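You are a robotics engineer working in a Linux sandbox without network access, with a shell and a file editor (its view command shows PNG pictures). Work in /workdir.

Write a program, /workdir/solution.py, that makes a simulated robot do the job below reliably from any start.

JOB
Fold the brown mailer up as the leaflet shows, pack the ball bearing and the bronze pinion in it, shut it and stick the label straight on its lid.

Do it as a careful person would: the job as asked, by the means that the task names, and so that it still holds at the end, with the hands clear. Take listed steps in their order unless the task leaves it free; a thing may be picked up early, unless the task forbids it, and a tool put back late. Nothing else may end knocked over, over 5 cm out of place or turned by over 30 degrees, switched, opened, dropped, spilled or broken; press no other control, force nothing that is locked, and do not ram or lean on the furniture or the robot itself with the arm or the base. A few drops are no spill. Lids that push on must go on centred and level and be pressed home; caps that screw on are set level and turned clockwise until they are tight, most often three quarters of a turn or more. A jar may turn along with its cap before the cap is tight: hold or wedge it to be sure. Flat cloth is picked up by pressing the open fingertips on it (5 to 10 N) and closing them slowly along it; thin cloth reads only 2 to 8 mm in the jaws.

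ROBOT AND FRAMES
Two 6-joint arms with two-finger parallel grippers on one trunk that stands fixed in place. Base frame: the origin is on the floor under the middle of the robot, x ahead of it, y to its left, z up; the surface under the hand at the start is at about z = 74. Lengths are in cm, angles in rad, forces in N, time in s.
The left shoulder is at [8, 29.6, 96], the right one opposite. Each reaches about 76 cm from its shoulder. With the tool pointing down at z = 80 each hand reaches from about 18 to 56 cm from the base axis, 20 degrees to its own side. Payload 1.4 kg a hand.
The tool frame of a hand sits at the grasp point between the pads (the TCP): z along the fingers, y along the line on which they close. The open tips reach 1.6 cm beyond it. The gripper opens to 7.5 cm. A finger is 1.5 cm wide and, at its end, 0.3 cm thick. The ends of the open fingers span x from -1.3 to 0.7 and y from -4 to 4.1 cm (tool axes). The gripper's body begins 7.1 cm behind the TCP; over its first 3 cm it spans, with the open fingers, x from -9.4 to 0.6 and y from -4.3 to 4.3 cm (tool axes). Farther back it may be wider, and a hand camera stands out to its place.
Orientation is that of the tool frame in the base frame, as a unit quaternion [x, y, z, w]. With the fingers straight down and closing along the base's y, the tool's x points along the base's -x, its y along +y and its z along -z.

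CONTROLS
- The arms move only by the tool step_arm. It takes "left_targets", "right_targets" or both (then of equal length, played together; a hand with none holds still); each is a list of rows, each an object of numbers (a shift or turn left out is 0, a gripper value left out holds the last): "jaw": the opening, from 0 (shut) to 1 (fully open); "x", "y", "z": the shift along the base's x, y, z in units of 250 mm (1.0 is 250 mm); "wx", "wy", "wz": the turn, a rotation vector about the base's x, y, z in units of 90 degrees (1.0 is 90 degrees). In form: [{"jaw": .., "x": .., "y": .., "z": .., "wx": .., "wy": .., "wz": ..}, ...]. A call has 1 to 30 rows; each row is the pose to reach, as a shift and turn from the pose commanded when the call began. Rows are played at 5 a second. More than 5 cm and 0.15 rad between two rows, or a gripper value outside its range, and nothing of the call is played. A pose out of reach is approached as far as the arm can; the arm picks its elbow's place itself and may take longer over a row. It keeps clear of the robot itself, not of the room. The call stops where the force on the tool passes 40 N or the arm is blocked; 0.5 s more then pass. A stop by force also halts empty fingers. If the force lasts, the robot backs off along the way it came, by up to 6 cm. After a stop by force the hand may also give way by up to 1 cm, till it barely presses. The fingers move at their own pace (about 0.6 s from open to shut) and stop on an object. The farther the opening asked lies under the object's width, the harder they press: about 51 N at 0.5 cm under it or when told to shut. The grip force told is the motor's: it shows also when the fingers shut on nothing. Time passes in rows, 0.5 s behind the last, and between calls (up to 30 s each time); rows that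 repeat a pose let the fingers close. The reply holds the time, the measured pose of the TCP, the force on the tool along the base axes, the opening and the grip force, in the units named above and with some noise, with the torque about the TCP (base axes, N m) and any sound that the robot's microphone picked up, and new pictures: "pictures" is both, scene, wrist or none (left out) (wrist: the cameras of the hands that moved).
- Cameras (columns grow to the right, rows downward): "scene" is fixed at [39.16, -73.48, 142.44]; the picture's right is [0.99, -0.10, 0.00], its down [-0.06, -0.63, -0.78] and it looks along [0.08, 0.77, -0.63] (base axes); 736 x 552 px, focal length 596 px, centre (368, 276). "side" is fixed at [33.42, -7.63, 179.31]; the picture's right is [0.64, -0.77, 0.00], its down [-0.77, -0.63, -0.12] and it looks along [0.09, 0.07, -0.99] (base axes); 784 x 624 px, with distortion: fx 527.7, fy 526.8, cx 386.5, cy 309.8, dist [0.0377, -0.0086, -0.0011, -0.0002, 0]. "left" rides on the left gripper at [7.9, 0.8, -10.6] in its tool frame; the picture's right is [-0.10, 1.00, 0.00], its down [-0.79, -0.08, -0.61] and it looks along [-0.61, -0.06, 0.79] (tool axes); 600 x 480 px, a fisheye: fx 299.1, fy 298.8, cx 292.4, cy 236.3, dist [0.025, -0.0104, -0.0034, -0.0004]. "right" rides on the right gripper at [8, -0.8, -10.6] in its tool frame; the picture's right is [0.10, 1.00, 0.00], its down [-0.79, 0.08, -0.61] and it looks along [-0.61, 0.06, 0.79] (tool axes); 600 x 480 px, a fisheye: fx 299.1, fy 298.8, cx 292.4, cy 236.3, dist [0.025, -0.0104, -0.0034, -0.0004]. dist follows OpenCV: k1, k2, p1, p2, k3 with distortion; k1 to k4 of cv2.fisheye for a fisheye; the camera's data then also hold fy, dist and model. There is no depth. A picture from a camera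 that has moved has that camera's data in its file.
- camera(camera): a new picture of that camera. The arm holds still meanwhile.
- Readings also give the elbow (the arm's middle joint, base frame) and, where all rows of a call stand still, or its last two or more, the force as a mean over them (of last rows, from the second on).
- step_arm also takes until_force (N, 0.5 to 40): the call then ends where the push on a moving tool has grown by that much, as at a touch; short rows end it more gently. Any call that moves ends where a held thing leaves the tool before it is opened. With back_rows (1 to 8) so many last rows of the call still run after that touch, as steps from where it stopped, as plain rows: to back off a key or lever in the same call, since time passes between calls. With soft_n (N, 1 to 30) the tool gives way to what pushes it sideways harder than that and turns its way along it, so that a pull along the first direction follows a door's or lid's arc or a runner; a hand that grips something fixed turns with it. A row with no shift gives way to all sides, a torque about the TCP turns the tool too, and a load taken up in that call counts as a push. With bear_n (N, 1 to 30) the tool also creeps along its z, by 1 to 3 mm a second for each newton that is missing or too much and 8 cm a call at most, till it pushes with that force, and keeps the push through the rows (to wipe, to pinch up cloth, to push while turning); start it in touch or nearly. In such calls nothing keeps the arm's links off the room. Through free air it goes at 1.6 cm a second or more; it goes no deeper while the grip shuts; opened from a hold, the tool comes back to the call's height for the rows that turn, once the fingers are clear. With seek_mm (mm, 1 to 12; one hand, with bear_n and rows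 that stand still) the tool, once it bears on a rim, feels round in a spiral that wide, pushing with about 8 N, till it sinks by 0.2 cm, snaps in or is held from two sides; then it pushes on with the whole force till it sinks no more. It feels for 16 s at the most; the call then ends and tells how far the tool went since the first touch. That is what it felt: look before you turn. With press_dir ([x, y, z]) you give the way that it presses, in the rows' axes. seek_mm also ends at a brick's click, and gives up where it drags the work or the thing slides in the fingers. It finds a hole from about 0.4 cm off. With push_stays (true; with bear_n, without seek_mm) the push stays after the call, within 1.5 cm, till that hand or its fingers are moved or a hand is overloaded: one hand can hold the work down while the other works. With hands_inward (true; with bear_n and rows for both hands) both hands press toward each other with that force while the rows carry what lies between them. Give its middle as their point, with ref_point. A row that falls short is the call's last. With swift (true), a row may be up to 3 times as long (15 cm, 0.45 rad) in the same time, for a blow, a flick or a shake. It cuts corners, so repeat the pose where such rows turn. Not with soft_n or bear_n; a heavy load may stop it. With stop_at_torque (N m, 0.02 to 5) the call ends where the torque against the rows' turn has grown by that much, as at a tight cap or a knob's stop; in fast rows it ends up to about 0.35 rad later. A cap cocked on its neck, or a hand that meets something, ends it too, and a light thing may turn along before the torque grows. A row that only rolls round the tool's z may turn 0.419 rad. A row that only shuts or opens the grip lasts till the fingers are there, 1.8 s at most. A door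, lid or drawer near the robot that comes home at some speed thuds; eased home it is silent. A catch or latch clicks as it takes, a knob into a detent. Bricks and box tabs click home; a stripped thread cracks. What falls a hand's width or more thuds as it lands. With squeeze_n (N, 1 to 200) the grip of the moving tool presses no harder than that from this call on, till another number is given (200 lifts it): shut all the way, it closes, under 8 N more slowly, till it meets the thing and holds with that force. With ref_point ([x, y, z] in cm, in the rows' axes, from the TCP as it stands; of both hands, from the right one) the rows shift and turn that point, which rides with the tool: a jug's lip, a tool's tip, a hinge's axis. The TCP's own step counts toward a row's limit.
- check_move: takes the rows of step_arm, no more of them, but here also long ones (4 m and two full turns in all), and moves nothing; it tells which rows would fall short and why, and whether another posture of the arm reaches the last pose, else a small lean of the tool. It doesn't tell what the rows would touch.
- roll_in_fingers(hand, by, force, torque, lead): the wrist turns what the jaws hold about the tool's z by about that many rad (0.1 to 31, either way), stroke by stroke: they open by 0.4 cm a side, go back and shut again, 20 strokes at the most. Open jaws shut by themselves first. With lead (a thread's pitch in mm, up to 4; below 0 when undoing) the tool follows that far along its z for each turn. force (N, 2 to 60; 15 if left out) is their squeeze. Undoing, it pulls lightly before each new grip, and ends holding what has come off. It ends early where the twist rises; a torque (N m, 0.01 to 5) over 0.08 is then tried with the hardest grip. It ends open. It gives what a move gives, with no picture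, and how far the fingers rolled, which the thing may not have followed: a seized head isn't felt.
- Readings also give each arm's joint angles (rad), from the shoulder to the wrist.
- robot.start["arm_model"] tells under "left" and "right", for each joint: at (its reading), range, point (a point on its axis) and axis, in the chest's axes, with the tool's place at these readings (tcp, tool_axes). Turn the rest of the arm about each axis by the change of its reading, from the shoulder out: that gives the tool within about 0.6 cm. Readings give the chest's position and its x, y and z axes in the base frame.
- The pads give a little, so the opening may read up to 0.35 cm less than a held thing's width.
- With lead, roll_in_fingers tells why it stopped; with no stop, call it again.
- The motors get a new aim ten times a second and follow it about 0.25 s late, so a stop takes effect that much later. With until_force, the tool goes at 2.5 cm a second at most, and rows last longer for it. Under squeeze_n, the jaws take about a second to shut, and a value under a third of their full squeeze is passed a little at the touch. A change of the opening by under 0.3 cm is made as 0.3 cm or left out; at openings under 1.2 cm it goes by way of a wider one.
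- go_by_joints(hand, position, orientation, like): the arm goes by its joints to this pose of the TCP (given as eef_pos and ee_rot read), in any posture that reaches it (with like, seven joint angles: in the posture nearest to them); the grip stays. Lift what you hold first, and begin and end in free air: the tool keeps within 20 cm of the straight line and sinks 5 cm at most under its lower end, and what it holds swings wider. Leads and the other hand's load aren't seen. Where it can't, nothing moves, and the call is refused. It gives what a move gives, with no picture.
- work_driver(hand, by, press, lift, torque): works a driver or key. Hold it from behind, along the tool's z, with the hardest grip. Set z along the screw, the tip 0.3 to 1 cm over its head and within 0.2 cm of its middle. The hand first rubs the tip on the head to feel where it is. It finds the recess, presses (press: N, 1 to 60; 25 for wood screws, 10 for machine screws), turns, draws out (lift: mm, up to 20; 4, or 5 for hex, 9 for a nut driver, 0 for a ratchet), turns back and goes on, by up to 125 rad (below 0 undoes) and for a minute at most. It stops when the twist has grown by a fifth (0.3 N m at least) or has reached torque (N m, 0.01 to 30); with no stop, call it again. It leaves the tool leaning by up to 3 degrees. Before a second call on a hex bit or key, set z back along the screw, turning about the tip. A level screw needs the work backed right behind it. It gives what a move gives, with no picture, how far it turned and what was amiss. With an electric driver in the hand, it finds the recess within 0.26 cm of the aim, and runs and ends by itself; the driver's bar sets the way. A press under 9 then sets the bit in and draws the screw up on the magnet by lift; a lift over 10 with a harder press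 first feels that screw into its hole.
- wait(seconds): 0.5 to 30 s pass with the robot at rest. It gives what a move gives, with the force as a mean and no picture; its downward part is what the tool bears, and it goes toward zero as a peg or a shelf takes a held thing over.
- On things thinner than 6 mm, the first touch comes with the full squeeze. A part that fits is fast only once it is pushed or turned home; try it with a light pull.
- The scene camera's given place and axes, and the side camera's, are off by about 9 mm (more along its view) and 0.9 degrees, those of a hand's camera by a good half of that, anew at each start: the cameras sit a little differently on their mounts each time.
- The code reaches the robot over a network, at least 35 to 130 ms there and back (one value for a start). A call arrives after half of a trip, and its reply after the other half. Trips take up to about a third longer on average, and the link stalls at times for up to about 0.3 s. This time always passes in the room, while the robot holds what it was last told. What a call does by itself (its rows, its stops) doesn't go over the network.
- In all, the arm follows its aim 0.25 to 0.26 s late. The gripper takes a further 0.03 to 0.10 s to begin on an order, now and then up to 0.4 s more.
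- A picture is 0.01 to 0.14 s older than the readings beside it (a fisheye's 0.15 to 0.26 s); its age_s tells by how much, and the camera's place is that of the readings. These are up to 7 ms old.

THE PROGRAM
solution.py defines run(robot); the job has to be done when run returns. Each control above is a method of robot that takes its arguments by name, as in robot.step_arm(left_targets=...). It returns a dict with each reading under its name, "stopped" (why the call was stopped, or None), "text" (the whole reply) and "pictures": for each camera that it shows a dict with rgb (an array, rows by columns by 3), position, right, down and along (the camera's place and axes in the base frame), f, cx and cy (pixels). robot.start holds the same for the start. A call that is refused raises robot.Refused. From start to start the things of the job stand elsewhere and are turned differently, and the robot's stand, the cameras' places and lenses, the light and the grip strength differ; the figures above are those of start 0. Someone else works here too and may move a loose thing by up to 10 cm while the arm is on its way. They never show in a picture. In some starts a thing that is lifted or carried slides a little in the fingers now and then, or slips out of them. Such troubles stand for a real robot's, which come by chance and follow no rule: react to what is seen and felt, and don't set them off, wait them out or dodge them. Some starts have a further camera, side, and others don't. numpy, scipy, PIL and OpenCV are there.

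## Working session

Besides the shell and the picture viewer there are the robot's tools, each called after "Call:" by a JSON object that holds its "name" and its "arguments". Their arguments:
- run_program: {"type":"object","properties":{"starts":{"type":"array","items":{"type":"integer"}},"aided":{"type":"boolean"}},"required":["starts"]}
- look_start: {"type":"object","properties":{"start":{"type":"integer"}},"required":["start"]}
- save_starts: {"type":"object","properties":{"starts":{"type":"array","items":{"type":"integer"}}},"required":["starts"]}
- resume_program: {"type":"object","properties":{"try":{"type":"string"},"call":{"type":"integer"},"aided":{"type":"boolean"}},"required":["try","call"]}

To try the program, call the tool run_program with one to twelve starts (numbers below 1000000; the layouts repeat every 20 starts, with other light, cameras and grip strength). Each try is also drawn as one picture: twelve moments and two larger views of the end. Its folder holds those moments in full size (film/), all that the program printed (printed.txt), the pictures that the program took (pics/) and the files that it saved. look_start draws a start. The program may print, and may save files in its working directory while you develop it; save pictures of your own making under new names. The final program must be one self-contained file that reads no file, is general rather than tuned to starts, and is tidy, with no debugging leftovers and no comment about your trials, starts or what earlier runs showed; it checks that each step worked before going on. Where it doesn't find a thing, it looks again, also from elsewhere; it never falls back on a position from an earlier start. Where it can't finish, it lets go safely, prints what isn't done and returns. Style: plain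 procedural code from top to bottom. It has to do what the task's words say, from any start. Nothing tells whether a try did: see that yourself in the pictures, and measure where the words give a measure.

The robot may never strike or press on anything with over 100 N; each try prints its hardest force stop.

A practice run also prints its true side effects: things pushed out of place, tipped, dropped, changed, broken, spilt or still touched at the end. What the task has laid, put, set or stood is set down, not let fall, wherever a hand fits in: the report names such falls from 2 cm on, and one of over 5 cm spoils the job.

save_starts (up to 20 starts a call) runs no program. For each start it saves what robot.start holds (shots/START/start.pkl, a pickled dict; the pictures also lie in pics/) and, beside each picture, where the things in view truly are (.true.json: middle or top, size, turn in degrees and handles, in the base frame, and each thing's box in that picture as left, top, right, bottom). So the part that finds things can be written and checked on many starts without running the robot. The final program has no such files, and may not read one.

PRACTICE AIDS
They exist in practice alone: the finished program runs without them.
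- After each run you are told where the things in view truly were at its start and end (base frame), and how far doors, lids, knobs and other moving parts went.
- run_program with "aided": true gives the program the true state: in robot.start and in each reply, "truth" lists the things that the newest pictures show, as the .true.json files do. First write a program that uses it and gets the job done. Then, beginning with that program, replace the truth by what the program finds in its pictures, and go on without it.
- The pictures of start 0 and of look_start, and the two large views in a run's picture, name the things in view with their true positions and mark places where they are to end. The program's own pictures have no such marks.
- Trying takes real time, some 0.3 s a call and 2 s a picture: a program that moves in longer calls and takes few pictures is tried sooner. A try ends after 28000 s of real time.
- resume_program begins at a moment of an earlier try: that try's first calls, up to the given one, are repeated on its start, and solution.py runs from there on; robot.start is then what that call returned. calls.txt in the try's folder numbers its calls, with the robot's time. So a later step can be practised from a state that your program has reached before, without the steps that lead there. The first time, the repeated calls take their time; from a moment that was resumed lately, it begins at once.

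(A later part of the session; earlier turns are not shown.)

```bash
cd /workdir; sed -n 1110,1430p solution.py
```

```text
    """Looks for a part in the box, on its board, and then round about."""
    over_box = in_box((-5, 0, 13))
    for point in (over_box, (44, 34, 89), (40, 24, 89), (48, 38, 89), (36, 38, 89), (48, 26, 89)):
        move([spot(1, (-5, 19, 13), aimed(0, 5), 1)] * bool((point[1] > 20) != (tip_now(1)[0][1] > 20))
             + [goal(1, point, aimed(0, 5), 1)], hold=1)
        centre = see_part(name, look(1), np.add(point, (4, 0, 0)), 14)
        if centre is not None:
            return centre
    raise RuntimeError(f'the {name} is not to be seen')


def holds(name):
    return abs(reading(1, 'width') - PARTS[name]['diameter']) < 0.6


def take_part(name, centre, tilt):
    """Looks at a part once more from close by and, if it still lies there, grips and lifts it."""
    R = aimed(np.degrees(np.arctan2(centre[1] - 29.6, centre[0] - 8)), tilt)
    move([goal(1, centre + [0, 0, 9], R, 1), goal(1, centre + [0, 0, 4], R, 1)], hold=1)
    seen = see_part(name, look(1), centre, 2)
    if seen is not None:
        grasp = seen - [0, 0, 0.4]
        move([goal(1, grasp + [0, 0, 3], R, 1), goal(1, grasp, R, 1)], step=1, hold=1)
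        move(goal(1, grasp, R), hold=3, squeeze_n=200)
        move(goal(1, grasp + [0, 0, 2.5], R, 1 - holds(name), -down(PARTS[name]['weight'])))
    return holds(name)


def put_part(name, u, v, tilt):
    """Carries a part low over the table, lifts it over the wall and sets it on the box's floor."""
    R, force, jaw = aimed(0, tilt), -down(PARTS[name]['weight']), (PARTS[name]['diameter'] + 0.6) / 7.5
    for point in ((u - 1.5, 19, 4.5), (u - 1.5, 17, 8.5), (u - 1, v, 8.5)):
        move(spot(1, point, R, force=force))
        if not holds(name):
            return
    move([spot(1, (u, v, 1.5), R, force=force), spot(1, (u, v, 0.7), R, force=down(2))], step=1, hold=1)
    move(spot(1, (u, v, 0.7), R, jaw), hold=3)
    move([spot(1, (u - 0.3, 0.8 * v, 4), R, jaw), spot(1, (u - 1.5, 0.8 * v, 9), R, jaw)], step=2)


def pack(name, u, v, tilt):
    for _ in range(6):
        centre = find_part(name)
        locate()
        if np.all(np.abs(rz(-STATE['box'][2]) @ (centre - in_box((0, 0, 0)))) < [5, 8, 3]):
            return
        if take_part(name, centre, tilt):
            put_part(name, u, v, tilt)
        move(goal(1, [*tip_now(1)[0][:2], TABLE + 11], tip_now(1)[1], 1))
    raise RuntimeError(f'the {name} does not get into the box')


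def by_wing(k, v, ahead, angle, **more):
    """A way point half way up the open lid, so far ahead of it, with the jaws set for a wing at this angle."""
    return spot(k, (6.11 - ahead, v, 12.4), aimed(angle - 90, 58 + angle / 11), **more)


def crease_wings():
    """Both hands pinch the lid's wings and turn them forward, the last stretch one after the other."""
    def pinch(k, angle, radius, jaw=0, twist=0):
        c, s = cs(angle)
        return by_wing(k, 8.23 + radius * c, radius * s, angle, jaw=jaw, torque=(0, 0, twist))

    centre_box()
    now = {k: STATE['folds'].get(f'{HAND[k]} wing', 0) for k in HAND}
    both(lambda k: [spot(k, (0, 20, 17), aimed(-45, 40), 0.5), pinch(k, now[k], 8, 0.5), pinch(k, now[k], 2, 0.5)])
    both(lambda k: pinch(k, now[k], 2), hold=4, squeeze_n=200)
    require(all(holds_card(k) for k in HAND), 'a wing is not in the jaws')
    both(lambda k: [pinch(k, max(angle, now[k]), 2, 0, min(angle, 15)) for angle in range(10, 51, 10)])
    for k in HAND:
        move([pinch(k, angle, 2, 0, 15) for angle in range(55, 116, 10)], hold=2)
        move([pinch(k, angle, 2) for angle in range(105, 54, -10)])
    both(lambda k: pinch(k, 55, 2, 0.3), hold=2)
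    both(lambda k: [pinch(k, 55, 7, 0.3), pinch(k, 0, 7)])
    STATE['folds']['lid'] = 0
    confirm({'left wing': 51, 'right wing': 51})


def fold_wings():
    """A finger of each hand sweeps a wing round, and then the jaws squeeze it flat on the lid."""
    def sweep(k, angle, effort=1):
        c, s = cs(angle)
        r, behind = blend(angle, [95, 150], [(3.7, 1.2), (2.6, 0.6)])
        ahead = r * s - 0.3 * c
        force = np.array([-max(c, 0), -s, 0]) * effort * np.interp(angle, [50, 75], [0, 11]) / r
        return by_wing(k, 8.23 + r * c + 0.3 * s, ahead, 0, jaw=max(0, ahead + behind) / 7.5, finger=-1, force=force)

    centre_box()
    both(lambda k: [by_wing(k, 15.2, 0, 0)] + [sweep(k, angle) for angle in range(0, 91, 10)], hold=1)
    both(lambda k: [sweep(k, angle) for angle in range(100, 141, 10)], hold=1)
    both(lambda k: [sweep(k, 155, 0.5), by_wing(k, 5.63, 0.3, 0)], hold=4)
    flat = all(0.3 < reading(k, 'width') < 0.9 for k in HAND)
    both(lambda k: [sweep(k, angle, 0) for angle in range(150, 69, -20)], hold=1)
    both(lambda k: [by_wing(k, 15, 3, 0, jaw=0.55, finger=-1), spot(k, (2, 20, 18), aimed(-45, 40))])
    require(flat, 'the jaws did not get both wings flat on the lid')
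    confirm({'left wing': 95, 'right wing': 95})


def on_tuck(opening, bend, radius, v, outside):
    """A point by the tuck flap, with the lid open and the flap bent by these angles."""
    (lid_c, lid_s), (c, s) = cs(opening), cs(opening - bend)
    return np.array([5.9 - 11.44 * lid_c - radius * c + outside * s, v, 6.2 + 11.44 * lid_s + radius * s + outside * c])


def fold_tuck():
    """The right hand bends the tuck flap while it leans the lid back; the left holds the box down."""
    def pinch(opening, bend, jaw=0, effort=0, radius=2):
        c, s = cs(opening)
        return spot(-1, on_tuck(opening, bend, radius, 0, 0), astride(opening - bend, 36), jaw, 0,
                    3.2 * effort * np.array([s, 0, c]), (0, -20 * effort, 0))

    def holder(point, force=0):
        return spot(1, point, astride(65, 52), force=down(force))

    centre_box()
    move([spot(-1, (2, 16, 24), astride(80, 45), 0.5), spot(-1, on_tuck(91, 0, 4, 11, 0), astride(91, 50), 0.5),
          spot(-1, on_tuck(91, 0, 2.5, 4, 0), astride(91, 45), 0.5), pinch(91, 0, 0.5)],
         [holder((-3, 14, 12)), holder((-2.5, 7.3, 8)), holder((-2.5, 7.3, 5.9))])
    move(pinch(91, 0), holder((-2.5, 7.3, 5.9), 15), hold=5)
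    require(holds_card(-1), 'the tuck flap is not in the jaws')
    move([pinch(91 + 59 * part, 142 * part, 0, min(1, 8 * part)) for part in np.linspace(0.05, 1, 20)], hold=2)
    move([pinch(150 - 65 * part, 142 - 67 * part, 0, 1 - 1.3 * part) for part in np.linspace(0.1, 1, 10)], hold=1)
    move(pinch(88, 74, 0.35), hold=2)
    move([pinch(88, 74, 0.35, 0, 7), spot(-1, (-4, 16, 20), astride(50, 45))],
         [holder((-2.5, 7.3, 5.9)), holder((-3, 12, 10))])
    STATE['folds']['lid'] = -8
    confirm({'tuck': 73})


def close_lid():
    """The left jaws straddle the lid's corner, keep the flap bent, guide it in and press the lid home."""
    def straddle(opening, bend, gap=0, force=(0, 0, 0)):
        pitch = min(opening, 88) + 22
        across, normal = (np.array([s, 0, c]) for c, s in (cs(pitch), cs(opening)))
        point = on_tuck(opening, bend, 3.7, 3, 0.14)
        width = (0.14 + gap - (point - on_tuck(opening, 0, 0, 3, 0)) @ normal) / (across @ normal)
        return spot(1, point + across * width / 2, astride(pitch, np.interp(pitch, [60, 110], [35, 58])),
                    min(1, width / 7.5), 0, force)

    def bending(bend):
        opening = np.interp(bend, [85, 124], [rest, 88])
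        c, s = cs(opening - bend)
        force = np.interp(bend, [72, 142], [0, 19]) * np.interp(bend, [100, 124], [1, 0.3]) / 3.7
        return straddle(opening, bend, np.interp(bend, [80, 124], [2, 0]), -force * np.array([s, 0, c]))

    def lowering(opening):
        c, s = cs(opening)
        return straddle(opening, 124, 0, np.interp(opening, [40, 80], [0.5, 2]) * np.array([c, 0, -s])
                        - np.interp(opening, [70, 88], [1.75, 0]) * np.array([s, 0, c]))

    def pressing(opening, force, width=6.5, pitch=88):
        return spot(1, on_tuck(opening, 0, -3.4, 3, 0.14), astride(pitch, 35), width / 7.5, 1, down(force))

    centre_box()
    rest = np.clip(180 - STATE['angles']['back'] - STATE['angles']['lid'], 85, 105)
    move([spot(1, (-2, 16, 21), astride(90, 55), 0.7), straddle(rest, 45, 2.5), straddle(rest, 60, 2.2)])
    move([bending(bend) for bend in range(70, 125, 6)], hold=2)
    move([lowering(opening) for opening in range(84, 17, -4)], hold=1)
    move([pressing(19, 3, 3.6, 55), pressing(17, 3, 4, 65), pressing(15, 3, 4.8, 75), pressing(13, 3, 6.5, 86)], hold=1)
    move([pressing(opening, 4) for opening in (10, 7, 4, 0)], hold=1)
    move(pressing(0, 10), hold=2)
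    move([pressing(5, 0), pressing(20, 0)])
    move([spot(1, point, astride(85, 35), 0.9) for point in ((-4, 8, 16), (-4, 16, 18))])
    confirm({'lid': 91})
    STATE['folds']['tuck'] = 88


# ---------------------------------------------------------------- labelling

LID = 6.2
LABEL_PLACE = np.array([-0.3, -2.1, LID])


def over_feeder():
    """Looks for the label from above its feeder, and then from round about."""
    for point in ((45, -30, 92), (44, -24, 93), (42, -37, 93), (38, -30, 95)):
        move(goal(-1, point, aimed(0, 5), 1), hold=1)
        found = see_label(look(-1), (point[0] + 2, point[1], 0), FEEDER, 12)
        if found:
            return found
    raise RuntimeError('the label is not to be seen')


def carrying(ahead, up, jaw=0, pitch=28):
    """A way point that brings the label in the right jaws so far from its place on the lid."""
    azimuth = STATE['box'][2] - STATE['held'][2]
    tip = in_box(LABEL_PLACE + [ahead, 0, up]) - rz(azimuth) @ [*STATE['held'][:2], 0]
    return goal(-1, tip, aimed(azimuth, 90 - pitch, STATE['roll']), jaw)


def lookout():
    return spot(1, (4, 3, 16), aimed(-75, 15), 1)


def peel_label():
    """Pinches the label's free end, draws it up off the feeder and sees over the lid how it sits in the jaws.

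    Where the feeder calls for the wrist to be rolled over, the box is first turned to suit that.
    """
    def at(ahead, up, jaw=0):
        return goal(-1, centre + rz(heading) @ [ahead, 0, up], aimed(heading, 47, STATE['roll']), jaw)

    move(spot(-1, (-3, 22, 17), WALL_GRIP, 1))
    centre, heading = over_feeder()
    STATE.update(roll=90 if heading > 3 else -90, held=LABEL_HELD)
    if STATE['roll'] > 0:
        move(spot(-1, (-3, 22, 17), WALL_GRIP))
        slide_box(PACKING_PLACE + [2.5, -2.5, 22])
        move(spot(-1, (-3, 22, 17), WALL_GRIP, 1))
        centre, heading = over_feeder()
    move([at(-4, 9, 0.3), at(-5, 3, 0.3)], hold=1)
    found = see_label(look(-1), (*centre[:2], heading), FEEDER, 2)
    require(found, 'the label is no longer where it was seen')
    centre, heading = found
    move([at(-4.8, 0, 0.3), at(-2.6, 0, 0.3)], step=1, hold=1)
    move(at(-2.6, 0), hold=4)
    move([at(-2.4, 1.5), at(-1.8, 3)], step=0.5, hold=1)
    move([at(-0.5, 5), at(0, 9)], step=0.7, hold=1)
    move([carrying(0.6, 10), carrying(0.4, 5.5)], lookout(), hold=1)
    azimuth = STATE['box'][2]
    locate()
    STATE['held'] = label_in_hand(azimuth, 28)
    require(STATE['held'] is not None, 'the label is not in the jaws')


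def stick_label():
    """Lays the label's far end on the lid, holds it with the left fingertips, lets go and presses it on."""
    def dab(ahead, left=0, up=0.2, force=0):
        return spot(1, LABEL_PLACE + [ahead, left, up], astride(95, 55), force=down(force))

    move([carrying(0.8, 4.5), carrying(0.8, 3.2), carrying(0.3, 2), carrying(0, 0.7)], step=0.6, hold=1)
    move([spot(1, point, astride(95, 55)) for point in ((5, 8, 15), (4, 4, 10))] + [dab(2.8, 0, 1.4), dab(2.8, force=6)],
         hold=2)
    move(carrying(0, 0.7, 0.15), hold=3)
    move([carrying(-1.4, 0.8, 0.15), carrying(-3.9, 1, 0.15), carrying(-4.4, 4, 0.15, 32)], step=0.6)
    move(dab(2.8, 0, 1.4), goal(-1, in_box((-6, -20, 17)), aimed(STATE['box'][2], 40, STATE['roll']), 0.3))
    for left in (0, 1.9, -1.9):
        for ahead in (2.9, 1, -1, -2.9):
            move([dab(ahead, left, 1.4), dab(ahead, left, force=6), dab(ahead, left, force=6), dab(ahead, left, 1.4)])
    move([spot(1, (0, 6, 13), astride(95, 55)), lookout()], hold=1)
    locate()
    found = see_label(STATE['views'][-2], (*in_box(LABEL_PLACE)[:2], STATE['box'][2]), TABLE + LID, 3)
    move(parked(1))
    require(found and abs(found[1] - STATE['box'][2]) < 6, 'the label does not lie straight on the lid')


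# ---------------------------------------------------------------- the job

WORKPLACE = np.array([40, 2, 0.0])
PACKING_PLACE = np.array([41, 3.5, 0.0])
# What each step does, how often it is tried, and its function with its arguments.
STEPS = [
    ('find the mailer', 3, survey),
    ('crease the back wall', 3, crease_back),
    ('fold the front wall', 3, fold_front),
    ('fold the back wall', 3, fold_back),
    ('fold the left ears', 3, fold_ears, 1),
    ('fold the right ears', 3, fold_ears, -1),
    ('raise the left wall', 4, raise_left_wall),
    ('fold the left wall', 1, fold_left_wall),
    ('raise the right wall', 3, raise_right_wall),
    ('fold the right wall', 1, fold_right_wall),
    ('pack the ball bearing', 2, pack, 'ball bearing', 1.9, 2.3, 42),
    ('pack the bronze pinion', 2, pack, 'bronze pinion', -1.6, -2.3, 23),
    ('crease the wings', 3, crease_wings),
    ('fold the wings', 3, fold_wings),
    ('fold the tuck flap', 3, fold_tuck),
    ('shut the lid', 3, close_lid),
    ('peel the label', 3, peel_label),
    ('stick the label on', 1, stick_label)]


def let_go():
    """Each hand sets down what it carries, opens a little, draws back along its fingers and parks."""
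    for k in HAND:
        tip, R = tip_now(k)
        if reading(k, 'width') > 3 and reading(k, 'grip_force') > 10:
            move(goal(k, [*tip[:2], TABLE + 0.4], R), step=1, until_force=10)
            tip, R = tip_now(k)
        jaw = min(1, reading(k, 'width') / 7.5 + 0.15)
        move(goal(k, tip, R, jaw), hold=3, squeeze_n=200)
        clear = tip - 5 * R[:, 2] + [0, 0, 2]
        move([goal(k, point, R, jaw) for point in (clear, [*clear[:2], max(clear[2], TABLE + 13)])] + [parked(k)])


def attempt(step, *arguments):
    """Runs a step; returns what went wrong, or None."""
    try:
        step(*arguments)
    except (RuntimeError, ValueError, STATE['robot'].Refused) as trouble:
        return str(trouble)
    return None


def prepare(robot):
    STATE.update(robot=robot, reply=robot.start, sounds='')
    for k in HAND:
        load_arm(robot.start, k)


def run(robot):
    prepare(robot)
    for index, (name, tries, *step) in enumerate(STEPS):
        for _ in range(tries):
            trouble = attempt(*step)
            if not trouble:
                break
            print(f'Could not {name}: {trouble}.')
            attempt(let_go)
            if index:
                attempt(locate)
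        else:
            print('Not done:', ', '.join(left[0] for left in STEPS[index:]))
            return
```

```bash
cd /workdir/my; mkdir -p v087; cp p*.py v087/; cp ../solution.py v087/solution_final.py
```

```text
(no output)
```

Call:
{"name": "run_program", "arguments": {"starts": [30001,31102,32204,33306,34407,35509,36610,37712]}}

```text
start 30001: the program ran to its end; ended at 610 s after 430 calls; force stops 0; side effects: none; picture: runs/087_start30001/film.png
truly, at the start (base frame, cm): brown mailer middle [42.1, 0.8, 74.1], turned -86.0 degrees; ball bearing middle [44.6, 33.2, 76.0], turned -86.0 degrees; brown mailer inside top [42.5, 0.8, 74.3], turned -86.0 degrees; bronze pinion middle [54.6, 33.9, 76.0], turned -86.0 degrees; label middle [44.1, -33.3, 81.5], turned -90.0 degrees; brown mailer right front ear middle [34.1, -11.4, 74.1], turned to -0.0 degrees (shut 90.0, open 0.0); brown mailer left inner wall middle [40.8, 19.8, 74.1], turned to 0.0 degrees (shut 90.0, open 0.0); brown mailer left wall top middle [41.1, 16.5, 74.1], turned to 0.0 degrees (shut 90.0, open 0.0); brown mailer left front ear middle [32.5, 11.8, 74.1], turned to -0.0 degrees (shut 90.0, open 0.0); brown mailer right outer wall middle [42.9, -11.6, 74.1], turned to -0.0 degrees (shut 90.0, open 0.0); brown mailer front wall middle [33.2, 0.2, 74.1], turned to 0.0 degrees (shut 90.0, open 0.0); brown mailer left outer wall middle [41.3, 13.1, 74.1], turned to -0.0 degrees (shut 90.0, open 0.0); brown mailer right wall top middle [43.1, -15.0, 74.1], turned to 0.0 degrees (shut 90.0, open 0.0); brown mailer right inner wall middle [43.4, -18.3, 74.1], turned to 0.0 degrees (shut 90.0, open 0.0); brown mailer left back ear middle [50.1, 12.9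, 74.1], turned to 0.0 degrees (shut 90.0, open 0.0); parts board middle [49.6, 33.5, 74.6], turned -86.0 degrees
truly, at the end (base frame, cm): label middle [41.4, 0.9, 80.2], turned -91.0 degrees; brown mailer right wall top middle [41.6, -5.9, 80.2], turned to 90.5 degrees (shut 90.0, open 0.0); brown mailer right outer wall middle [41.5, -6.3, 77.2], turned to 89.6 degrees (shut 90.0, open 0.0); brown mailer right lid wing middle [41.6, -5.0, 77.8], turned to 92.0 degrees (shut 90.0, open 0.0); brown mailer right inner wall middle [41.6, -5.6, 77.2], turned to 88.8 degrees (shut 90.0, open 0.0); brown mailer left wall top middle [41.8, 12.1, 80.2], turned to 93.6 degrees (shut 90.0, open 0.0); brown mailer lid middle [41.7, 3.1, 80.0], turned to 91.1 degrees (shut 90.0, open 0.0); brown mailer front wall middle [35.8, 3.2, 77.2], turned to 89.2 degrees (shut 90.0, open 0.0); brown mailer tuck flap middle [36.1, 3.2, 77.1], turned to 88.5 degrees (shut 90.0, open 0.0); parts board middle [49.6, 33.5, 74.6], turned -85.0 degrees; brown mailer left outer wall middle [41.9, 12.4, 77.2], turned to 89.6 degrees (shut 90.0, open 0.0); label feeder middle [48.7, -33.3, 77.7], turned -90.0 degrees; brown mailer left lid wing middle [41.9, 11.2, 77.8], turned to 92.0 degrees (shut 90.0, open 0.0); brown mailer left inner wall middle [41.8, 11.7, 77.2], turned to 85.7 degrees (shut 90.0, open 0.0); brown mailer back wall middle [47.5, 3.0, 77.2], turned to 91.2 degrees (shut 90.0, open 0.0)
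truly, parts that move: brown mailer right front ear turns from 90 (shut) to 0 (open) degrees: -0 at the start, -78.3 to 162.4 on the way, 89.5 at the end; brown mailer left inner wall turns from 90 (shut) to 0 (open) degrees: 0 at the start, 0 to 107.6 on the way, 85.7 at the end; brown mailer left wall top turns from 90 (shut) to 0 (open) degrees: 0 at the start, 0 to 98.3 on the way, 93.6 at the end; brown mailer left front ear turns from 90 (shut) to 0 (open) degrees: -0 at the start, -78.3 to 162.7 on the way, 89.5 at the end; brown mailer right outer wall turns from 90 (shut) to 0 (open) degrees: -0 at the start, -0.2 to 90.4 on the way, 89.6 at the end; brown mailer front wall turns from 90 (shut) to 0 (open) degrees: 0 at the start, 0 to 161.3 on the way, 89.2 at the end; brown mailer left outer wall turns from 90 (shut) to 0 (open) degrees: -0 at the start, -0 to 90.4 on the way, 89.6 at the end; brown mailer right wall top turns from 90 (shut) to 0 (open) degrees: 0 at the start, -0.2 to 99.4 on the way, 90.5 at the end

start 31102: the program ran to its end; ended at 625 s after 440 calls; force stops 0; side effects: none; picture: runs/087_start31102/film.png
truly, at the start (base frame, cm): brown mailer middle [43.0, -0.7, 74.1], turned -83.0 degrees; ball bearing middle [45.4, 35.4, 76.0], turned -93.0 degrees; brown mailer inside top [43.4, -0.7, 74.3], turned -83.0 degrees; bronze pinion middle [55.4, 34.9, 76.0], turned -93.0 degrees; label middle [47.3, -33.3, 81.5], turned -70.0 degrees; brown mailer right front ear middle [35.6, -13.3, 74.1], turned to -0.0 degrees (shut 90.0, open 0.0); brown mailer front wall middle [34.1, -1.8, 74.1], turned to 0.0 degrees (shut 90.0, open 0.0); brown mailer left front ear middle [32.9, 9.8, 74.1], turned to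 -0.0 degrees (shut 90.0, open 0.0); brown mailer right outer wall middle [44.4, -13.0, 74.1], turned to -0.0 degrees (shut 90.0, open 0.0); brown mailer right wall top middle [44.8, -16.4, 74.1], turned to 0.0 degrees (shut 90.0, open 0.0); brown mailer left inner wall middle [40.8, 18.3, 74.1], turned to 0.0 degrees (shut 90.0, open 0.0); brown mailer left wall top middle [41.1, 15.0, 74.1], turned to 0.0 degrees (shut 90.0, open 0.0); brown mailer right inner wall middle [45.2, -19.7, 74.1], turned to 0.0 degrees (shut 90.0, open 0.0); brown mailer left outer wall middle [41.5, 11.6, 74.1], turned to -0.0 degrees (shut 90.0, open 0.0); brown mailer right back ear middle [53.1, -11.2, 74.1], turned to 0.0 degrees (shut 90.0, open 0.0); brown mailer back wall middle [51.9, 0.3, 74.1], turned to -0.0 degrees (shut 90.0, open 0.0)
truly, at the end (base frame, cm): brown mailer middle [43.1, 0.8, 74.1], turned -78.0 degrees; brown mailer inside top [43.5, 0.9, 74.3], turned -78.0 degrees; label middle [43.2, -1.5, 80.2], turned -77.0 degrees; brown mailer right wall top middle [45.1, -8.0, 80.3], turned to 89.8 degrees (shut 90.0, open 0.0); brown mailer right front ear middle [41.8, -8.7, 77.1], turned to 89.5 degrees (shut 90.0, open 0.0); brown mailer right outer wall middle [45.2, -8.3, 77.2], turned to 89.5 degrees (shut 90.0, open 0.0); brown mailer right lid wing middle [44.9, -7.1, 77.8], turned to 92.1 degrees (shut 90.0, open 0.0); brown mailer right inner wall middle [45.0, -7.6, 77.3], turned to 89.5 degrees (shut 90.0, open 0.0); label feeder middle [51.5, -31.8, 77.7], turned -70.0 degrees; brown mailer lid middle [43.2, 0.8, 80.0], turned to 91.1 degrees (shut 90.0, open 0.0); brown mailer front wall middle [37.3, -0.5, 77.2], turned to 89.2 degrees (shut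 90.0, open 0.0); brown mailer tuck flap middle [37.6, -0.4, 77.1], turned to 88.5 degrees (shut 90.0, open 0.0); brown mailer left wall top middle [41.2, 9.6, 80.2], turned to 92.7 degrees (shut 90.0, open 0.0); parts board middle [50.4, 35.2, 74.6], turned -92.0 degrees; brown mailer left outer wall middle [41.1, 9.9, 77.2], turned to 89.6 degrees (shut 90.0, open 0.0); brown mailer back wall middle [48.8, 2.1, 77.2], turned to 91.2 degrees (shut 90.0, open 0.0)
truly, parts that move: brown mailer right front ear turns from 90 (shut) to 0 (open) degrees: -0 at the start, -78.8 to 163 on the way, 89.5 at the end; brown mailer front wall turns from 90 (shut) to 0 (open) degrees: 0 at the start, 0 to 161.5 on the way, 89.2 at the end; brown mailer left front ear turns from 90 (shut) to 0 (open) degrees: -0 at the start, -78.8 to 165.2 on the way, 89.5 at the end; brown mailer right outer wall turns from 90 (shut) to 0 (open) degrees: -0 at the start, -0.3 to 90.4 on the way, 89.5 at the end; brown mailer right wall top turns from 90 (shut) to 0 (open) degrees: 0 at the start, -0.2 to 98.2 on the way, 89.8 at the end; brown mailer left inner wall turns from 90 (shut) to 0 (open) degrees: 0 at the start, 0 to 108.3 on the way, 86.6 at the end; brown mailer left wall top turns from 90 (shut) to 0 (open) degrees: 0 at the start, 0 to 98.7 on the way, 92.7 at the end; brown mailer right inner wall turns from 90 (shut) to 0 (open) degrees: 0 at the start, 0 to 106.6 on the way, 89.5 at the end

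start 32204: the program ran to its end; ended at 636 s after 436 calls; force stops 0; side effects: none; picture: runs/087_start32204/film.png
truly, at the start (base frame, cm): brown mailer middle [43.9, 2.4, 74.1], turned -102.0 degrees; ball bearing middle [44.1, 35.2, 76.0], turned -93.0 degrees; brown mailer inside top [44.3, 2.4, 74.3], turned -102.0 degrees; bronze pinion middle [54.1, 34.7, 76.0], turned -93.0 degrees; label middle [47.6, -32.0, 81.5], turned -91.0 degrees; brown mailer left front ear middle [37.7, 15.6, 74.1], turned to -0.0 degrees (shut 90.0, open 0.0); brown mailer left inner wall middle [47.8, 21.2, 74.1], turned to 0.0 degrees (shut 90.0, open 0.0); brown mailer left wall top middle [47.1, 17.9, 74.1], turned to 0.0 degrees (shut 90.0, open 0.0); brown mailer right front ear middle [33.0, -7.2, 74.1], turned to -0.0 degrees (shut 90.0, open 0.0); brown mailer left outer wall middle [46.4, 14.6, 74.1], turned to -0.0 degrees (shut 90.0, open 0.0); brown mailer front wall middle [35.2, 4.2, 74.1], turned to 0.0 degrees (shut 90.0, open 0.0); parts board middle [49.1, 34.9, 74.6], turned -93.0 degrees; brown mailer right wall top middle [40.8, -13.0, 74.1], turned to 0.0 degrees (shut 90.0, open 0.0); brown mailer right outer wall middle [41.4, -9.7, 74.1], turned to -0.0 degrees (shut 90.0, open 0.0); brown mailer right inner wall middle [40.1, -16.3, 74.1], turned to 0.0 degrees (shut 90.0, open 0.0); brown mailer left back ear middle [54.9, 12.0, 74.1], turned to 0.0 degrees (shut 90.0, open 0.0)
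truly, at the end (base frame, cm): label middle [41.6, 1.4, 80.2], turned -89.0 degrees; brown mailer right wall top middle [42.0, -5.5, 80.3], turned to 90.2 degrees (shut 90.0, open 0.0); brown mailer right outer wall middle [42.0, -5.8, 77.2], turned to 89.5 degrees (shut 90.0, open 0.0); brown mailer right lid wing middle [42.0, -4.5, 77.8], turned to 93.1 degrees (shut 90.0, open 0.0); brown mailer right inner wall middle [42.0, -5.1, 77.2], turned to 89.2 degrees (shut 90.0, open 0.0); brown mailer left wall top middle [41.8, 12.6, 80.2], turned to 93.3 degrees (shut 90.0, open 0.0); brown mailer lid middle [41.9, 3.6, 80.0], turned to 91.1 degrees (shut 90.0, open 0.0); brown mailer front wall middle [36.0, 3.5, 77.2], turned to 89.2 degrees (shut 90.0, open 0.0); brown mailer tuck flap middle [36.3, 3.5, 77.1], turned to 88.5 degrees (shut 90.0, open 0.0); parts board middle [49.1, 35.0, 74.6], turned -93.0 degrees; brown mailer left outer wall middle [41.8, 12.9, 77.2], turned to 89.6 degrees (shut 90.0, open 0.0); brown mailer left lid wing middle [41.9, 11.7, 77.8], turned to 92.1 degrees (shut 90.0, open 0.0); brown mailer left inner wall middle [41.8, 12.2, 77.2], turned to 86.1 degrees (shut 90.0, open 0.0); label feeder middle [52.1, -32.1, 77.7], turned -91.0 degrees; brown mailer back wall middle [47.8, 3.6, 77.2], turned to 91.2 degrees (shut 90.0, open 0.0)
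truly, parts that move: brown mailer left front ear turns from 90 (shut) to 0 (open) degrees: -0 at the start, -78.2 to 165.3 on the way, 89.5 at the end; brown mailer left inner wall turns from 90 (shut) to 0 (open) degrees: 0 at the start, 0 to 109.3 on the way, 86.1 at the end; brown mailer left wall top turns from 90 (shut) to 0 (open) degrees: 0 at the start, 0 to 98.3 on the way, 93.3 at the end; brown mailer right front ear turns from 90 (shut) to 0 (open) degrees: -0 at the start, -78.2 to 162 on the way, 89.5 at the end; brown mailer left outer wall turns from 90 (shut) to 0 (open) degrees: -0 at the start, -0 to 90.4 on the way, 89.6 at the end; brown mailer front wall turns from 90 (shut) to 0 (open) degrees: 0 at the start, 0 to 161.3 on the way, 89.2 at the end; brown mailer right wall top turns from 90 (shut) to 0 (open) degrees: 0 at the start, -0.2 to 98.3 on the way, 90.2 at the end; brown mailer right outer wall turns from 90 (shut) to 0 (open) degrees: -0 at the start, -0.3 to 90 on the way, 89.5 at the end

start 33306: the program ran to its end; ended at 519 s after 387 calls; force stops 0; side effects: none; picture: runs/087_start33306/film.png
truly, at the start (base frame, cm): brown mailer middle [45.4, 4.3, 74.1], turned -113.0 degrees; ball bearing middle [46.0, 34.4, 76.0], turned -86.0 degrees; brown mailer inside top [45.8, 4.2, 74.3], turned -113.0 degrees; bronze pinion middle [55.9, 35.1, 76.0], turned -86.0 degrees; label middle [48.5, -27.5, 81.5], turned -68.0 degrees; brown mailer right front ear middle [32.7, -2.9, 74.1], turned to -0.0 degrees (shut 90.0, open 0.0); brown mailer left front ear middle [41.9, 18.5, 74.1], turned to -0.0 degrees (shut 90.0, open 0.0); brown mailer right wall top middle [39.2, -10.2, 74.1], turned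 to 0.0 degrees (shut 90.0, open 0.0); brown mailer right inner wall middle [37.9, -13.2, 74.1], turned to 0.0 degrees (shut 90.0, open 0.0); brown mailer right outer wall middle [40.5, -7.1, 74.1], turned to -0.0 degrees (shut 90.0, open 0.0); parts board middle [50.9, 34.7, 74.6], turned -86.0 degrees; brown mailer front wall middle [37.2, 7.9, 74.1], turned to 0.0 degrees (shut 90.0, open 0.0); brown mailer left inner wall middle [53.0, 21.9, 74.1], turned to 0.0 degrees (shut 90.0, open 0.0); brown mailer left wall top middle [51.7, 18.8, 74.1], turned to 0.0 degrees (shut 90.0, open 0.0); brown mailer left outer wall middle [50.3, 15.7, 74.1], turned to -0.0 degrees (shut 90.0, open 0.0); brown mailer right back ear middle [48.9, -9.8, 74.1], turned to 0.0 degrees (shut 90.0, open 0.0)
truly, at the end (base frame, cm): brown mailer middle [41.0, 2.9, 74.1], turned -87.0 degrees; ball bearing middle [42.9, 6.2, 75.1], turned -93.0 degrees; brown mailer inside top [41.4, 2.9, 74.3], turned -87.0 degrees; bronze pinion middle [39.2, 14.6, 76.8], turned -163.0 degrees; label middle [48.5, -27.5, 81.5], turned -68.0 degrees; brown mailer left lid wing middle [46.4, 13.7, 86.1], turned to 0.0 degrees (shut 90.0, open 0.0); brown mailer right lid wing middle [47.5, -7.2, 86.1], turned to 0.1 degrees (shut 90.0, open 0.0); brown mailer left wall top middle [40.5, 11.9, 80.3], turned to 90.2 degrees (shut 90.0, open 0.0); label feeder middle [52.7, -25.8, 77.7], turned -68.0 degrees; brown mailer right wall top middle [41.5, -6.1, 80.3], turned to 89.8 degrees (shut 90.0, open 0.0); brown mailer left outer wall middle [40.5, 12.2, 77.2], turned to 89.5 degrees (shut 90.0, open 0.0); parts board middle [50.9, 34.7, 74.6], turned -86.0 degrees; brown mailer left inner wall middle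 [40.5, 11.5, 77.2], turned to 89.1 degrees (shut 90.0, open 0.0); brown mailer right outer wall middle [41.5, -6.4, 77.2], turned to 89.5 degrees (shut 90.0, open 0.0); brown mailer right inner wall middle [41.4, -5.7, 77.3], turned to 89.5 degrees (shut 90.0, open 0.0); brown mailer tuck flap middle [47.0, 3.2, 94.4], turned to 0.0 degrees (shut 90.0, open 0.0)
truly, parts that move: brown mailer right front ear turns from 90 (shut) to 0 (open) degrees: -0 at the start, -76.1 to 162.2 on the way, 89.5 at the end; brown mailer left front ear turns from 90 (shut) to 0 (open) degrees: -0 at the start, -76.1 to 162.5 on the way, 89.5 at the end; brown mailer right wall top turns from 90 (shut) to 0 (open) degrees: 0 at the start, -0.2 to 99.1 on the way, 89.8 at the end; brown mailer right inner wall turns from 90 (shut) to 0 (open) degrees: 0 at the start, 0 to 106.5 on the way, 89.5 at the end; brown mailer right outer wall turns from 90 (shut) to 0 (open) degrees: -0 at the start, -0.5 to 90.1 on the way, 89.5 at the end; brown mailer front wall turns from 90 (shut) to 0 (open) degrees: 0 at the start, -0.2 to 160.7 on the way, 89.2 at the end; brown mailer left inner wall turns from 90 (shut) to 0 (open) degrees: 0 at the start, 0 to 108.4 on the way, 89.1 at the end; brown mailer left wall top turns from 90 (shut) to 0 (open) degrees: 0 at the start, 0 to 98.1 on the way, 90.2 at the end
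Could not pack the bronze pinion: the bronze pinion is not to be seen.
Could not pack the bronze pinion: the bronze pinion is not to be seen.
Not done: pack the bronze pinion, crease the wings, fold the wings, fold the tuck flap, shut the lid, peel the label, stick the label on

start 34407: the program ran to its end; ended at 640 s after 429 calls; force stops 0; side effects: none; picture: runs/087_start34407/film.png
truly, at the start (base frame, cm): brown mailer middle [44.5, 2.5, 74.1], turned -85.0 degrees; ball bearing middle [45.0, 35.5, 76.0], turned -90.0 degrees; brown mailer inside top [44.9, 2.6, 74.3], turned -85.0 degrees; bronze pinion middle [55.0, 35.5, 76.0], turned -90.0 degrees; label middle [50.0, -26.7, 81.5], turned -120.0 degrees; brown mailer right front ear middle [36.8, -9.8, 74.1], turned to -0.0 degrees (shut 90.0, open 0.0); brown mailer front wall middle [35.6, 1.7, 74.1], turned to 0.0 degrees (shut 90.0, open 0.0); brown mailer right outer wall middle [45.7, -9.8, 74.1], turned to -0.0 degrees (shut 90.0, open 0.0); brown mailer right wall top middle [46.0, -13.2, 74.1], turned to 0.0 degrees (shut 90.0, open 0.0); brown mailer right inner wall middle [46.3, -16.5, 74.1], turned to 0.0 degrees (shut 90.0, open 0.0); brown mailer right back ear middle [54.4, -8.2, 74.1], turned to 0.0 degrees (shut 90.0, open 0.0); brown mailer left front ear middle [34.6, 13.3, 74.1], turned to -0.0 degrees (shut 90.0, open 0.0); brown mailer back wall middle [53.4, 3.4, 74.1], turned to -0.0 degrees (shut 90.0, open 0.0); brown mailer left outer wall middle [43.3, 14.9, 74.1], turned to -0.0 degrees (shut 90.0, open 0.0); label feeder middle [53.9, -29.0, 77.7], turned -120.0 degrees; brown mailer left wall top middle [43.0, 18.3, 74.1], turned to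 0.0 degrees (shut 90.0, open 0.0)
truly, at the end (base frame, cm): label middle [41.0, 1.3, 80.2], turned -91.0 degrees; brown mailer right wall top middle [41.4, -5.6, 80.3], turned to 90.1 degrees (shut 90.0, open 0.0); brown mailer right outer wall middle [41.4, -5.9, 77.2], turned to 89.5 degrees (shut 90.0, open 0.0); brown mailer right lid wing middle [41.4, -4.7, 77.8], turned to 92.4 degrees (shut 90.0, open 0.0); brown mailer right inner wall middle [41.4, -5.2, 77.2], turned to 89.2 degrees (shut 90.0, open 0.0); brown mailer left wall top middle [41.4, 12.5, 80.2], turned to 92.0 degrees (shut 90.0, open 0.0); brown mailer lid middle [41.4, 3.4, 80.0], turned to 91.1 degrees (shut 90.0, open 0.0); brown mailer front wall middle [35.5, 3.5, 77.2], turned to 89.2 degrees (shut 90.0, open 0.0); brown mailer tuck flap middle [35.8, 3.5, 77.1], turned to 88.5 degrees (shut 90.0, open 0.0); brown mailer left outer wall middle [41.4, 12.8, 77.2], turned to 89.6 degrees (shut 90.0, open 0.0); parts board middle [50.0, 35.5, 74.6], turned -90.0 degrees; brown mailer left inner wall middle [41.4, 12.1, 77.2], turned to 87.3 degrees (shut 90.0, open 0.0); brown mailer left lid wing middle [41.5, 11.5, 77.8], turned to 93.1 degrees (shut 90.0, open 0.0); label feeder middle [53.9, -29.0, 77.7], turned -120.0 degrees; brown mailer back wall middle [47.2, 3.4, 77.2], turned to 91.2 degrees (shut 90.0, open 0.0)
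truly, parts that move: brown mailer right front ear turns from 90 (shut) to 0 (open) degrees: -0 at the start, -78.5 to 161.8 on the way, 89.5 at the end; brown mailer front wall turns from 90 (shut) to 0 (open) degrees: 0 at the start, 0 to 161.4 on the way, 89.2 at the end; brown mailer right outer wall turns from 90 (shut) to 0 (open) degrees: -0 at the start, -0.3 to 90 on the way, 89.5 at the end; brown mailer right wall top turns from 90 (shut) to 0 (open) degrees: 0 at the start, -0.2 to 98.7 on the way, 90.1 at the end; brown mailer right inner wall turns from 90 (shut) to 0 (open) degrees: 0 at the start, 0 to 106.4 on the way, 89.2 at the end; brown mailer right back ear turns from 90 (shut) to 0 (open) degrees: 0 at the start, -29 to 165.4 on the way, 89.5 at the end; brown mailer left front ear turns from 90 (shut) to 0 (open) degrees: -0 at the start, -78.5 to 163 on the way, 89.5 at the end; brown mailer back wall turns from 90 (shut) to 0 (open) degrees: -0 at the start, -0 to 149.8 on the way, 91.2 at the end

start 35509: the program ran to its end; ended at 679 s after 448 calls; force stops 0; side effects: none; picture: runs/087_start35509/film.png
truly, at the start (base frame, cm): brown mailer middle [44.9, 4.4, 74.1], turned -109.0 degrees; ball bearing middle [45.2, 34.8, 76.0], turned -74.0 degrees; brown mailer inside top [45.3, 4.3, 74.3], turned -109.0 degrees; bronze pinion middle [54.8, 37.6, 76.0], turned -74.0 degrees; label middle [49.3, -34.4, 81.5], turned -78.0 degrees; brown mailer right front ear middle [32.8, -3.7, 74.1], turned to -0.0 degrees (shut 90.0, open 0.0); brown mailer right outer wall middle [40.9, -7.3, 74.1], turned to -0.0 degrees (shut 90.0, open 0.0); brown mailer right wall top middle [39.7, -10.5, 74.1], turned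 to 0.0 degrees (shut 90.0, open 0.0); brown mailer front wall middle [36.5, 7.3, 74.1], turned to 0.0 degrees (shut 90.0, open 0.0); brown mailer right inner wall middle [38.6, -13.7, 74.1], turned to 0.0 degrees (shut 90.0, open 0.0); brown mailer right back ear middle [49.4, -9.5, 74.1], turned to 0.0 degrees (shut 90.0, open 0.0); brown mailer left front ear middle [40.4, 18.3, 74.1], turned to -0.0 degrees (shut 90.0, open 0.0); brown mailer back wall middle [53.4, 1.5, 74.1], turned to -0.0 degrees (shut 90.0, open 0.0); parts board middle [50.0, 36.2, 74.6], turned -74.0 degrees; brown mailer left outer wall middle [49.0, 16.1, 74.1], turned to -0.0 degrees (shut 90.0, open 0.0); brown mailer right lid wing middle [58.3, -11.3, 74.1], turned to 0.0 degrees (shut 90.0, open 0.0)
truly, at the end (base frame, cm): brown mailer middle [42.9, 1.1, 74.1], turned -79.0 degrees; brown mailer inside top [43.2, 1.2, 74.3], turned -79.0 degrees; label middle [42.9, -1.2, 80.2], turned -79.0 degrees; brown mailer right wall top middle [44.6, -7.7, 80.3], turned to 89.3 degrees (shut 90.0, open 0.0); brown mailer right front ear middle [41.4, -8.4, 77.1], turned to 89.5 degrees (shut 90.0, open 0.0); brown mailer right outer wall middle [44.7, -8.0, 77.2], turned to 89.5 degrees (shut 90.0, open 0.0); brown mailer right lid wing middle [44.5, -6.8, 77.8], turned to 91.8 degrees (shut 90.0, open 0.0); brown mailer right inner wall middle [44.6, -7.3, 77.3], turned to 90.1 degrees (shut 90.0, open 0.0); label feeder middle [53.7, -33.5, 77.7], turned -78.0 degrees; brown mailer lid middle [42.9, 1.1, 80.0], turned to 91.1 degrees (shut 90.0, open 0.0); brown mailer front wall middle [37.0, 0.0, 77.2], turned to 89.2 degrees (shut 90.0, open 0.0); brown mailer tuck flap middle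 [37.3, 0.0, 77.1], turned to 88.5 degrees (shut 90.0, open 0.0); brown mailer left wall top middle [41.1, 10.0, 80.2], turned to 91.7 degrees (shut 90.0, open 0.0); parts board middle [50.0, 36.2, 74.6], turned -74.0 degrees; brown mailer left outer wall middle [41.0, 10.3, 77.2], turned to 89.6 degrees (shut 90.0, open 0.0); brown mailer back wall middle [48.6, 2.3, 77.2], turned to 91.2 degrees (shut 90.0, open 0.0)
truly, parts that move: brown mailer right front ear turns from 90 (shut) to 0 (open) degrees: -0 at the start, -77.8 to 162.9 on the way, 89.5 at the end; brown mailer right outer wall turns from 90 (shut) to 0 (open) degrees: -0 at the start, -0.1 to 90.4 on the way, 89.5 at the end; brown mailer right wall top turns from 90 (shut) to 0 (open) degrees: 0 at the start, -0.2 to 99.3 on the way, 89.3 at the end; brown mailer front wall turns from 90 (shut) to 0 (open) degrees: 0 at the start, 0 to 161.1 on the way, 89.2 at the end; brown mailer right inner wall turns from 90 (shut) to 0 (open) degrees: 0 at the start, 0 to 105.9 on the way, 90.1 at the end; brown mailer right back ear turns from 90 (shut) to 0 (open) degrees: 0 at the start, -30.8 to 166.9 on the way, 89.5 at the end; brown mailer left front ear turns from 90 (shut) to 0 (open) degrees: -0 at the start, -77.8 to 162.2 on the way, 89.5 at the end; brown mailer back wall turns from 90 (shut) to 0 (open) degrees: -0 at the start, -0 to 150.3 on the way, 91.2 at the end

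start 36610: the program ran to its end; ended at 657 s after 449 calls; force stops 0; side effects: none; picture: runs/087_start36610/film.png
truly, at the start (base frame, cm): brown mailer middle [45.2, 6.3, 74.1], turned -105.0 degrees; ball bearing middle [45.4, 36.3, 76.0], turned -98.0 degrees; brown mailer inside top [45.6, 6.2, 74.3], turned -105.0 degrees; bronze pinion middle [55.3, 34.9, 76.0], turned -98.0 degrees; label middle [47.5, -30.3, 81.5], turned -60.0 degrees; brown mailer right front ear middle [33.7, -2.7, 74.1], turned to -0.0 degrees (shut 90.0, open 0.0); brown mailer right inner wall middle [40.3, -12.2, 74.1], turned to 0.0 degrees (shut 90.0, open 0.0); brown mailer right wall top middle [41.1, -9.0, 74.1], turned to 0.0 degrees (shut 90.0, open 0.0); brown mailer right outer wall middle [42.0, -5.7, 74.1], turned to -0.0 degrees (shut 90.0, open 0.0); brown mailer front wall middle [36.5, 8.5, 74.1], turned to 0.0 degrees (shut 90.0, open 0.0); brown mailer right back ear middle [50.7, -7.2, 74.1], turned to 0.0 degrees (shut 90.0, open 0.0); label feeder middle [51.3, -28.0, 77.7], turned -60.0 degrees; brown mailer back wall middle [53.8, 4.0, 74.1], turned to -0.0 degrees (shut 90.0, open 0.0); brown mailer right lid wing middle [59.7, -8.4, 74.1], turned to 0.0 degrees (shut 90.0, open 0.0); brown mailer left front ear middle [39.6, 19.7, 74.1], turned to -0.0 degrees (shut 90.0, open 0.0); brown mailer left outer wall middle [48.3, 18.2, 74.1], turned to -0.0 degrees (shut 90.0, open 0.0)
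truly, at the end (base frame, cm): brown mailer middle [42.0, 0.5, 74.1], turned -78.0 degrees; brown mailer inside top [42.4, 0.6, 74.3], turned -78.0 degrees; label middle [42.0, -1.7, 80.2], turned -77.0 degrees; brown mailer right wall top middle [43.9, -8.3, 80.3], turned to 90.0 degrees (shut 90.0, open 0.0); brown mailer right front ear middle [40.6, -9.0, 77.1], turned to 89.5 degrees (shut 90.0, open 0.0); brown mailer right outer wall middle [43.9, -8.6, 77.2], turned to 89.5 degrees (shut 90.0, open 0.0); brown mailer right lid wing middle [43.7, -7.4, 77.8], turned to 91.5 degrees (shut 90.0, open 0.0); brown mailer right inner wall middle [43.8, -7.9, 77.3], turned to 89.3 degrees (shut 90.0, open 0.0); label feeder middle [51.4, -28.0, 77.7], turned -60.0 degrees; brown mailer lid middle [42.0, 0.5, 80.0], turned to 91.1 degrees (shut 90.0, open 0.0); brown mailer front wall middle [36.2, -0.7, 77.2], turned to 89.2 degrees (shut 90.0, open 0.0); brown mailer tuck flap middle [36.5, -0.6, 77.1], turned to 88.5 degrees (shut 90.0, open 0.0); brown mailer left wall top middle [40.1, 9.3, 80.2], turned to 92.8 degrees (shut 90.0, open 0.0); parts board middle [50.4, 35.5, 74.6], turned -97.0 degrees; brown mailer left outer wall middle [40.1, 9.7, 77.2], turned to 89.6 degrees (shut 90.0, open 0.0); brown mailer back wall middle [47.7, 1.7, 77.2], turned to 91.2 degrees (shut 90.0, open 0.0)
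truly, parts that move: brown mailer right front ear turns from 90 (shut) to 0 (open) degrees: -0 at the start, -71 to 162.8 on the way, 89.5 at the end; brown mailer right inner wall turns from 90 (shut) to 0 (open) degrees: 0 at the start, 0 to 106.6 on the way, 89.3 at the end; brown mailer right wall top turns from 90 (shut) to 0 (open) degrees: 0 at the start, -0.2 to 98.2 on the way, 90 at the end; brown mailer right outer wall turns from 90 (shut) to 0 (open) degrees: -0 at the start, -0.2 to 90.4 on the way, 89.5 at the end; brown mailer front wall turns from 90 (shut) to 0 (open) degrees: 0 at the start, 0 to 159.7 on the way, 89.2 at the end; brown mailer right back ear turns from 90 (shut) to 0 (open) degrees: 0 at the start, -32.8 to 168.2 on the way, 89.5 at the end; brown mailer back wall turns from 90 (shut) to 0 (open) degrees: -0 at the start, -0 to 151 on the way, 91.2 at the end; brown mailer right lid wing turns from 90 (shut) to 0 (open) degrees: 0 at the start, 0 to 172 on the way, 91.5 at the end

start 37712: the program ran to its end; ended at 638 s after 437 calls; force stops 0; side effects: none; picture: runs/087_start37712/film.png
truly, at the start (base frame, cm): brown mailer middle [44.1, 4.9, 74.1], turned -115.0 degrees; ball bearing middle [46.0, 33.1, 76.0], turned -92.0 degrees; brown mailer inside top [44.5, 4.7, 74.3], turned -115.0 degrees; bronze pinion middle [56.0, 32.7, 76.0], turned -92.0 degrees; label middle [46.0, -28.9, 81.5], turned -110.0 degrees; brown mailer right front ear middle [31.2, -1.9, 74.1], turned to -0.0 degrees (shut 90.0, open 0.0); brown mailer right wall top middle [37.4, -9.4, 74.1], turned to 0.0 degrees (shut 90.0, open 0.0); brown mailer right inner wall middle [36.0, -12.5, 74.1], turned to 0.0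 degrees (shut 90.0, open 0.0); brown mailer right outer wall middle [38.8, -6.4, 74.1], turned to -0.0 degrees (shut 90.0, open 0.0); brown mailer front wall middle [36.0, 8.6, 74.1], turned to 0.0 degrees (shut 90.0, open 0.0); brown mailer right back ear middle [47.2, -9.4, 74.1], turned to 0.0 degrees (shut 90.0, open 0.0); brown mailer back wall middle [52.2, 1.0, 74.1], turned to -0.0 degrees (shut 90.0, open 0.0); brown mailer left front ear middle [41.0, 19.1, 74.1], turned to -0.0 degrees (shut 90.0, open 0.0); brown mailer right lid wing middle [55.8, -12.2, 74.1], turned to 0.0 degrees (shut 90.0, open 0.0); parts board middle [51.0, 33.0, 74.6], turned -92.0 degrees; label feeder middle [50.3, -30.4, 77.7], turned -110.0 degrees
truly, at the end (base frame, cm): label middle [42.0, 1.3, 80.2], turned -91.0 degrees; brown mailer right wall top middle [42.2, -5.6, 80.3], turned to 90.4 degrees (shut 90.0, open 0.0); brown mailer right outer wall middle [42.2, -5.9, 77.2], turned to 89.6 degrees (shut 90.0, open 0.0); brown mailer right lid wing middle [42.2, -4.7, 77.8], turned to 91.8 degrees (shut 90.0, open 0.0); brown mailer right inner wall middle [42.2, -5.2, 77.2], turned to 88.9 degrees (shut 90.0, open 0.0); brown mailer left wall top middle [42.5, 12.5, 80.3], turned to 87.1 degrees (shut 90.0, open 0.0); brown mailer lid middle [42.4, 3.4, 80.0], turned to 91.1 degrees (shut 90.0, open 0.0); brown mailer front wall middle [36.4, 3.6, 77.2], turned to 89.2 degrees (shut 90.0, open 0.0); brown mailer tuck flap middle [36.7, 3.6, 77.1], turned to 88.5 degrees (shut 90.0, open 0.0); label feeder middle [50.3, -30.4, 77.7], turned -110.0 degrees; brown mailer left outer wall middle [42.5, 12.8, 77.2], turned to 89.6 degrees (shut 90.0, open 0.0); parts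 board middle [51.0, 32.9, 74.6], turned -92.0 degrees; brown mailer left inner wall middle [42.5, 12.1, 77.3], turned to 92.2 degrees (shut 90.0, open 0.0); brown mailer left lid wing middle [42.5, 11.6, 77.8], turned to 92.3 degrees (shut 90.0, open 0.0); brown mailer back wall middle [48.2, 3.3, 77.2], turned to 91.2 degrees (shut 90.0, open 0.0)
truly, parts that move: brown mailer right front ear turns from 90 (shut) to 0 (open) degrees: -0 at the start, -78.3 to 162.5 on the way, 89.5 at the end; brown mailer right wall top turns from 90 (shut) to 0 (open) degrees: 0 at the start, -0.2 to 98.3 on the way, 90.4 at the end; brown mailer right inner wall turns from 90 (shut) to 0 (open) degrees: 0 at the start, 0 to 105.8 on the way, 88.9 at the end; brown mailer right outer wall turns from 90 (shut) to 0 (open) degrees: -0 at the start, -0.3 to 90.3 on the way, 89.6 at the end; brown mailer front wall turns from 90 (shut) to 0 (open) degrees: 0 at the start, 0 to 161.3 on the way, 89.2 at the end; brown mailer right back ear turns from 90 (shut) to 0 (open) degrees: 0 at the start, -28.5 to 164.7 on the way, 89.5 at the end; brown mailer back wall turns from 90 (shut) to 0 (open) degrees: -0 at the start, -0 to 149.6 on the way, 91.2 at the end; brown mailer left front ear turns from 90 (shut) to 0 (open) degrees: -0 at the start, -78.3 to 163.1 on the way, 89.5 at the end
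```

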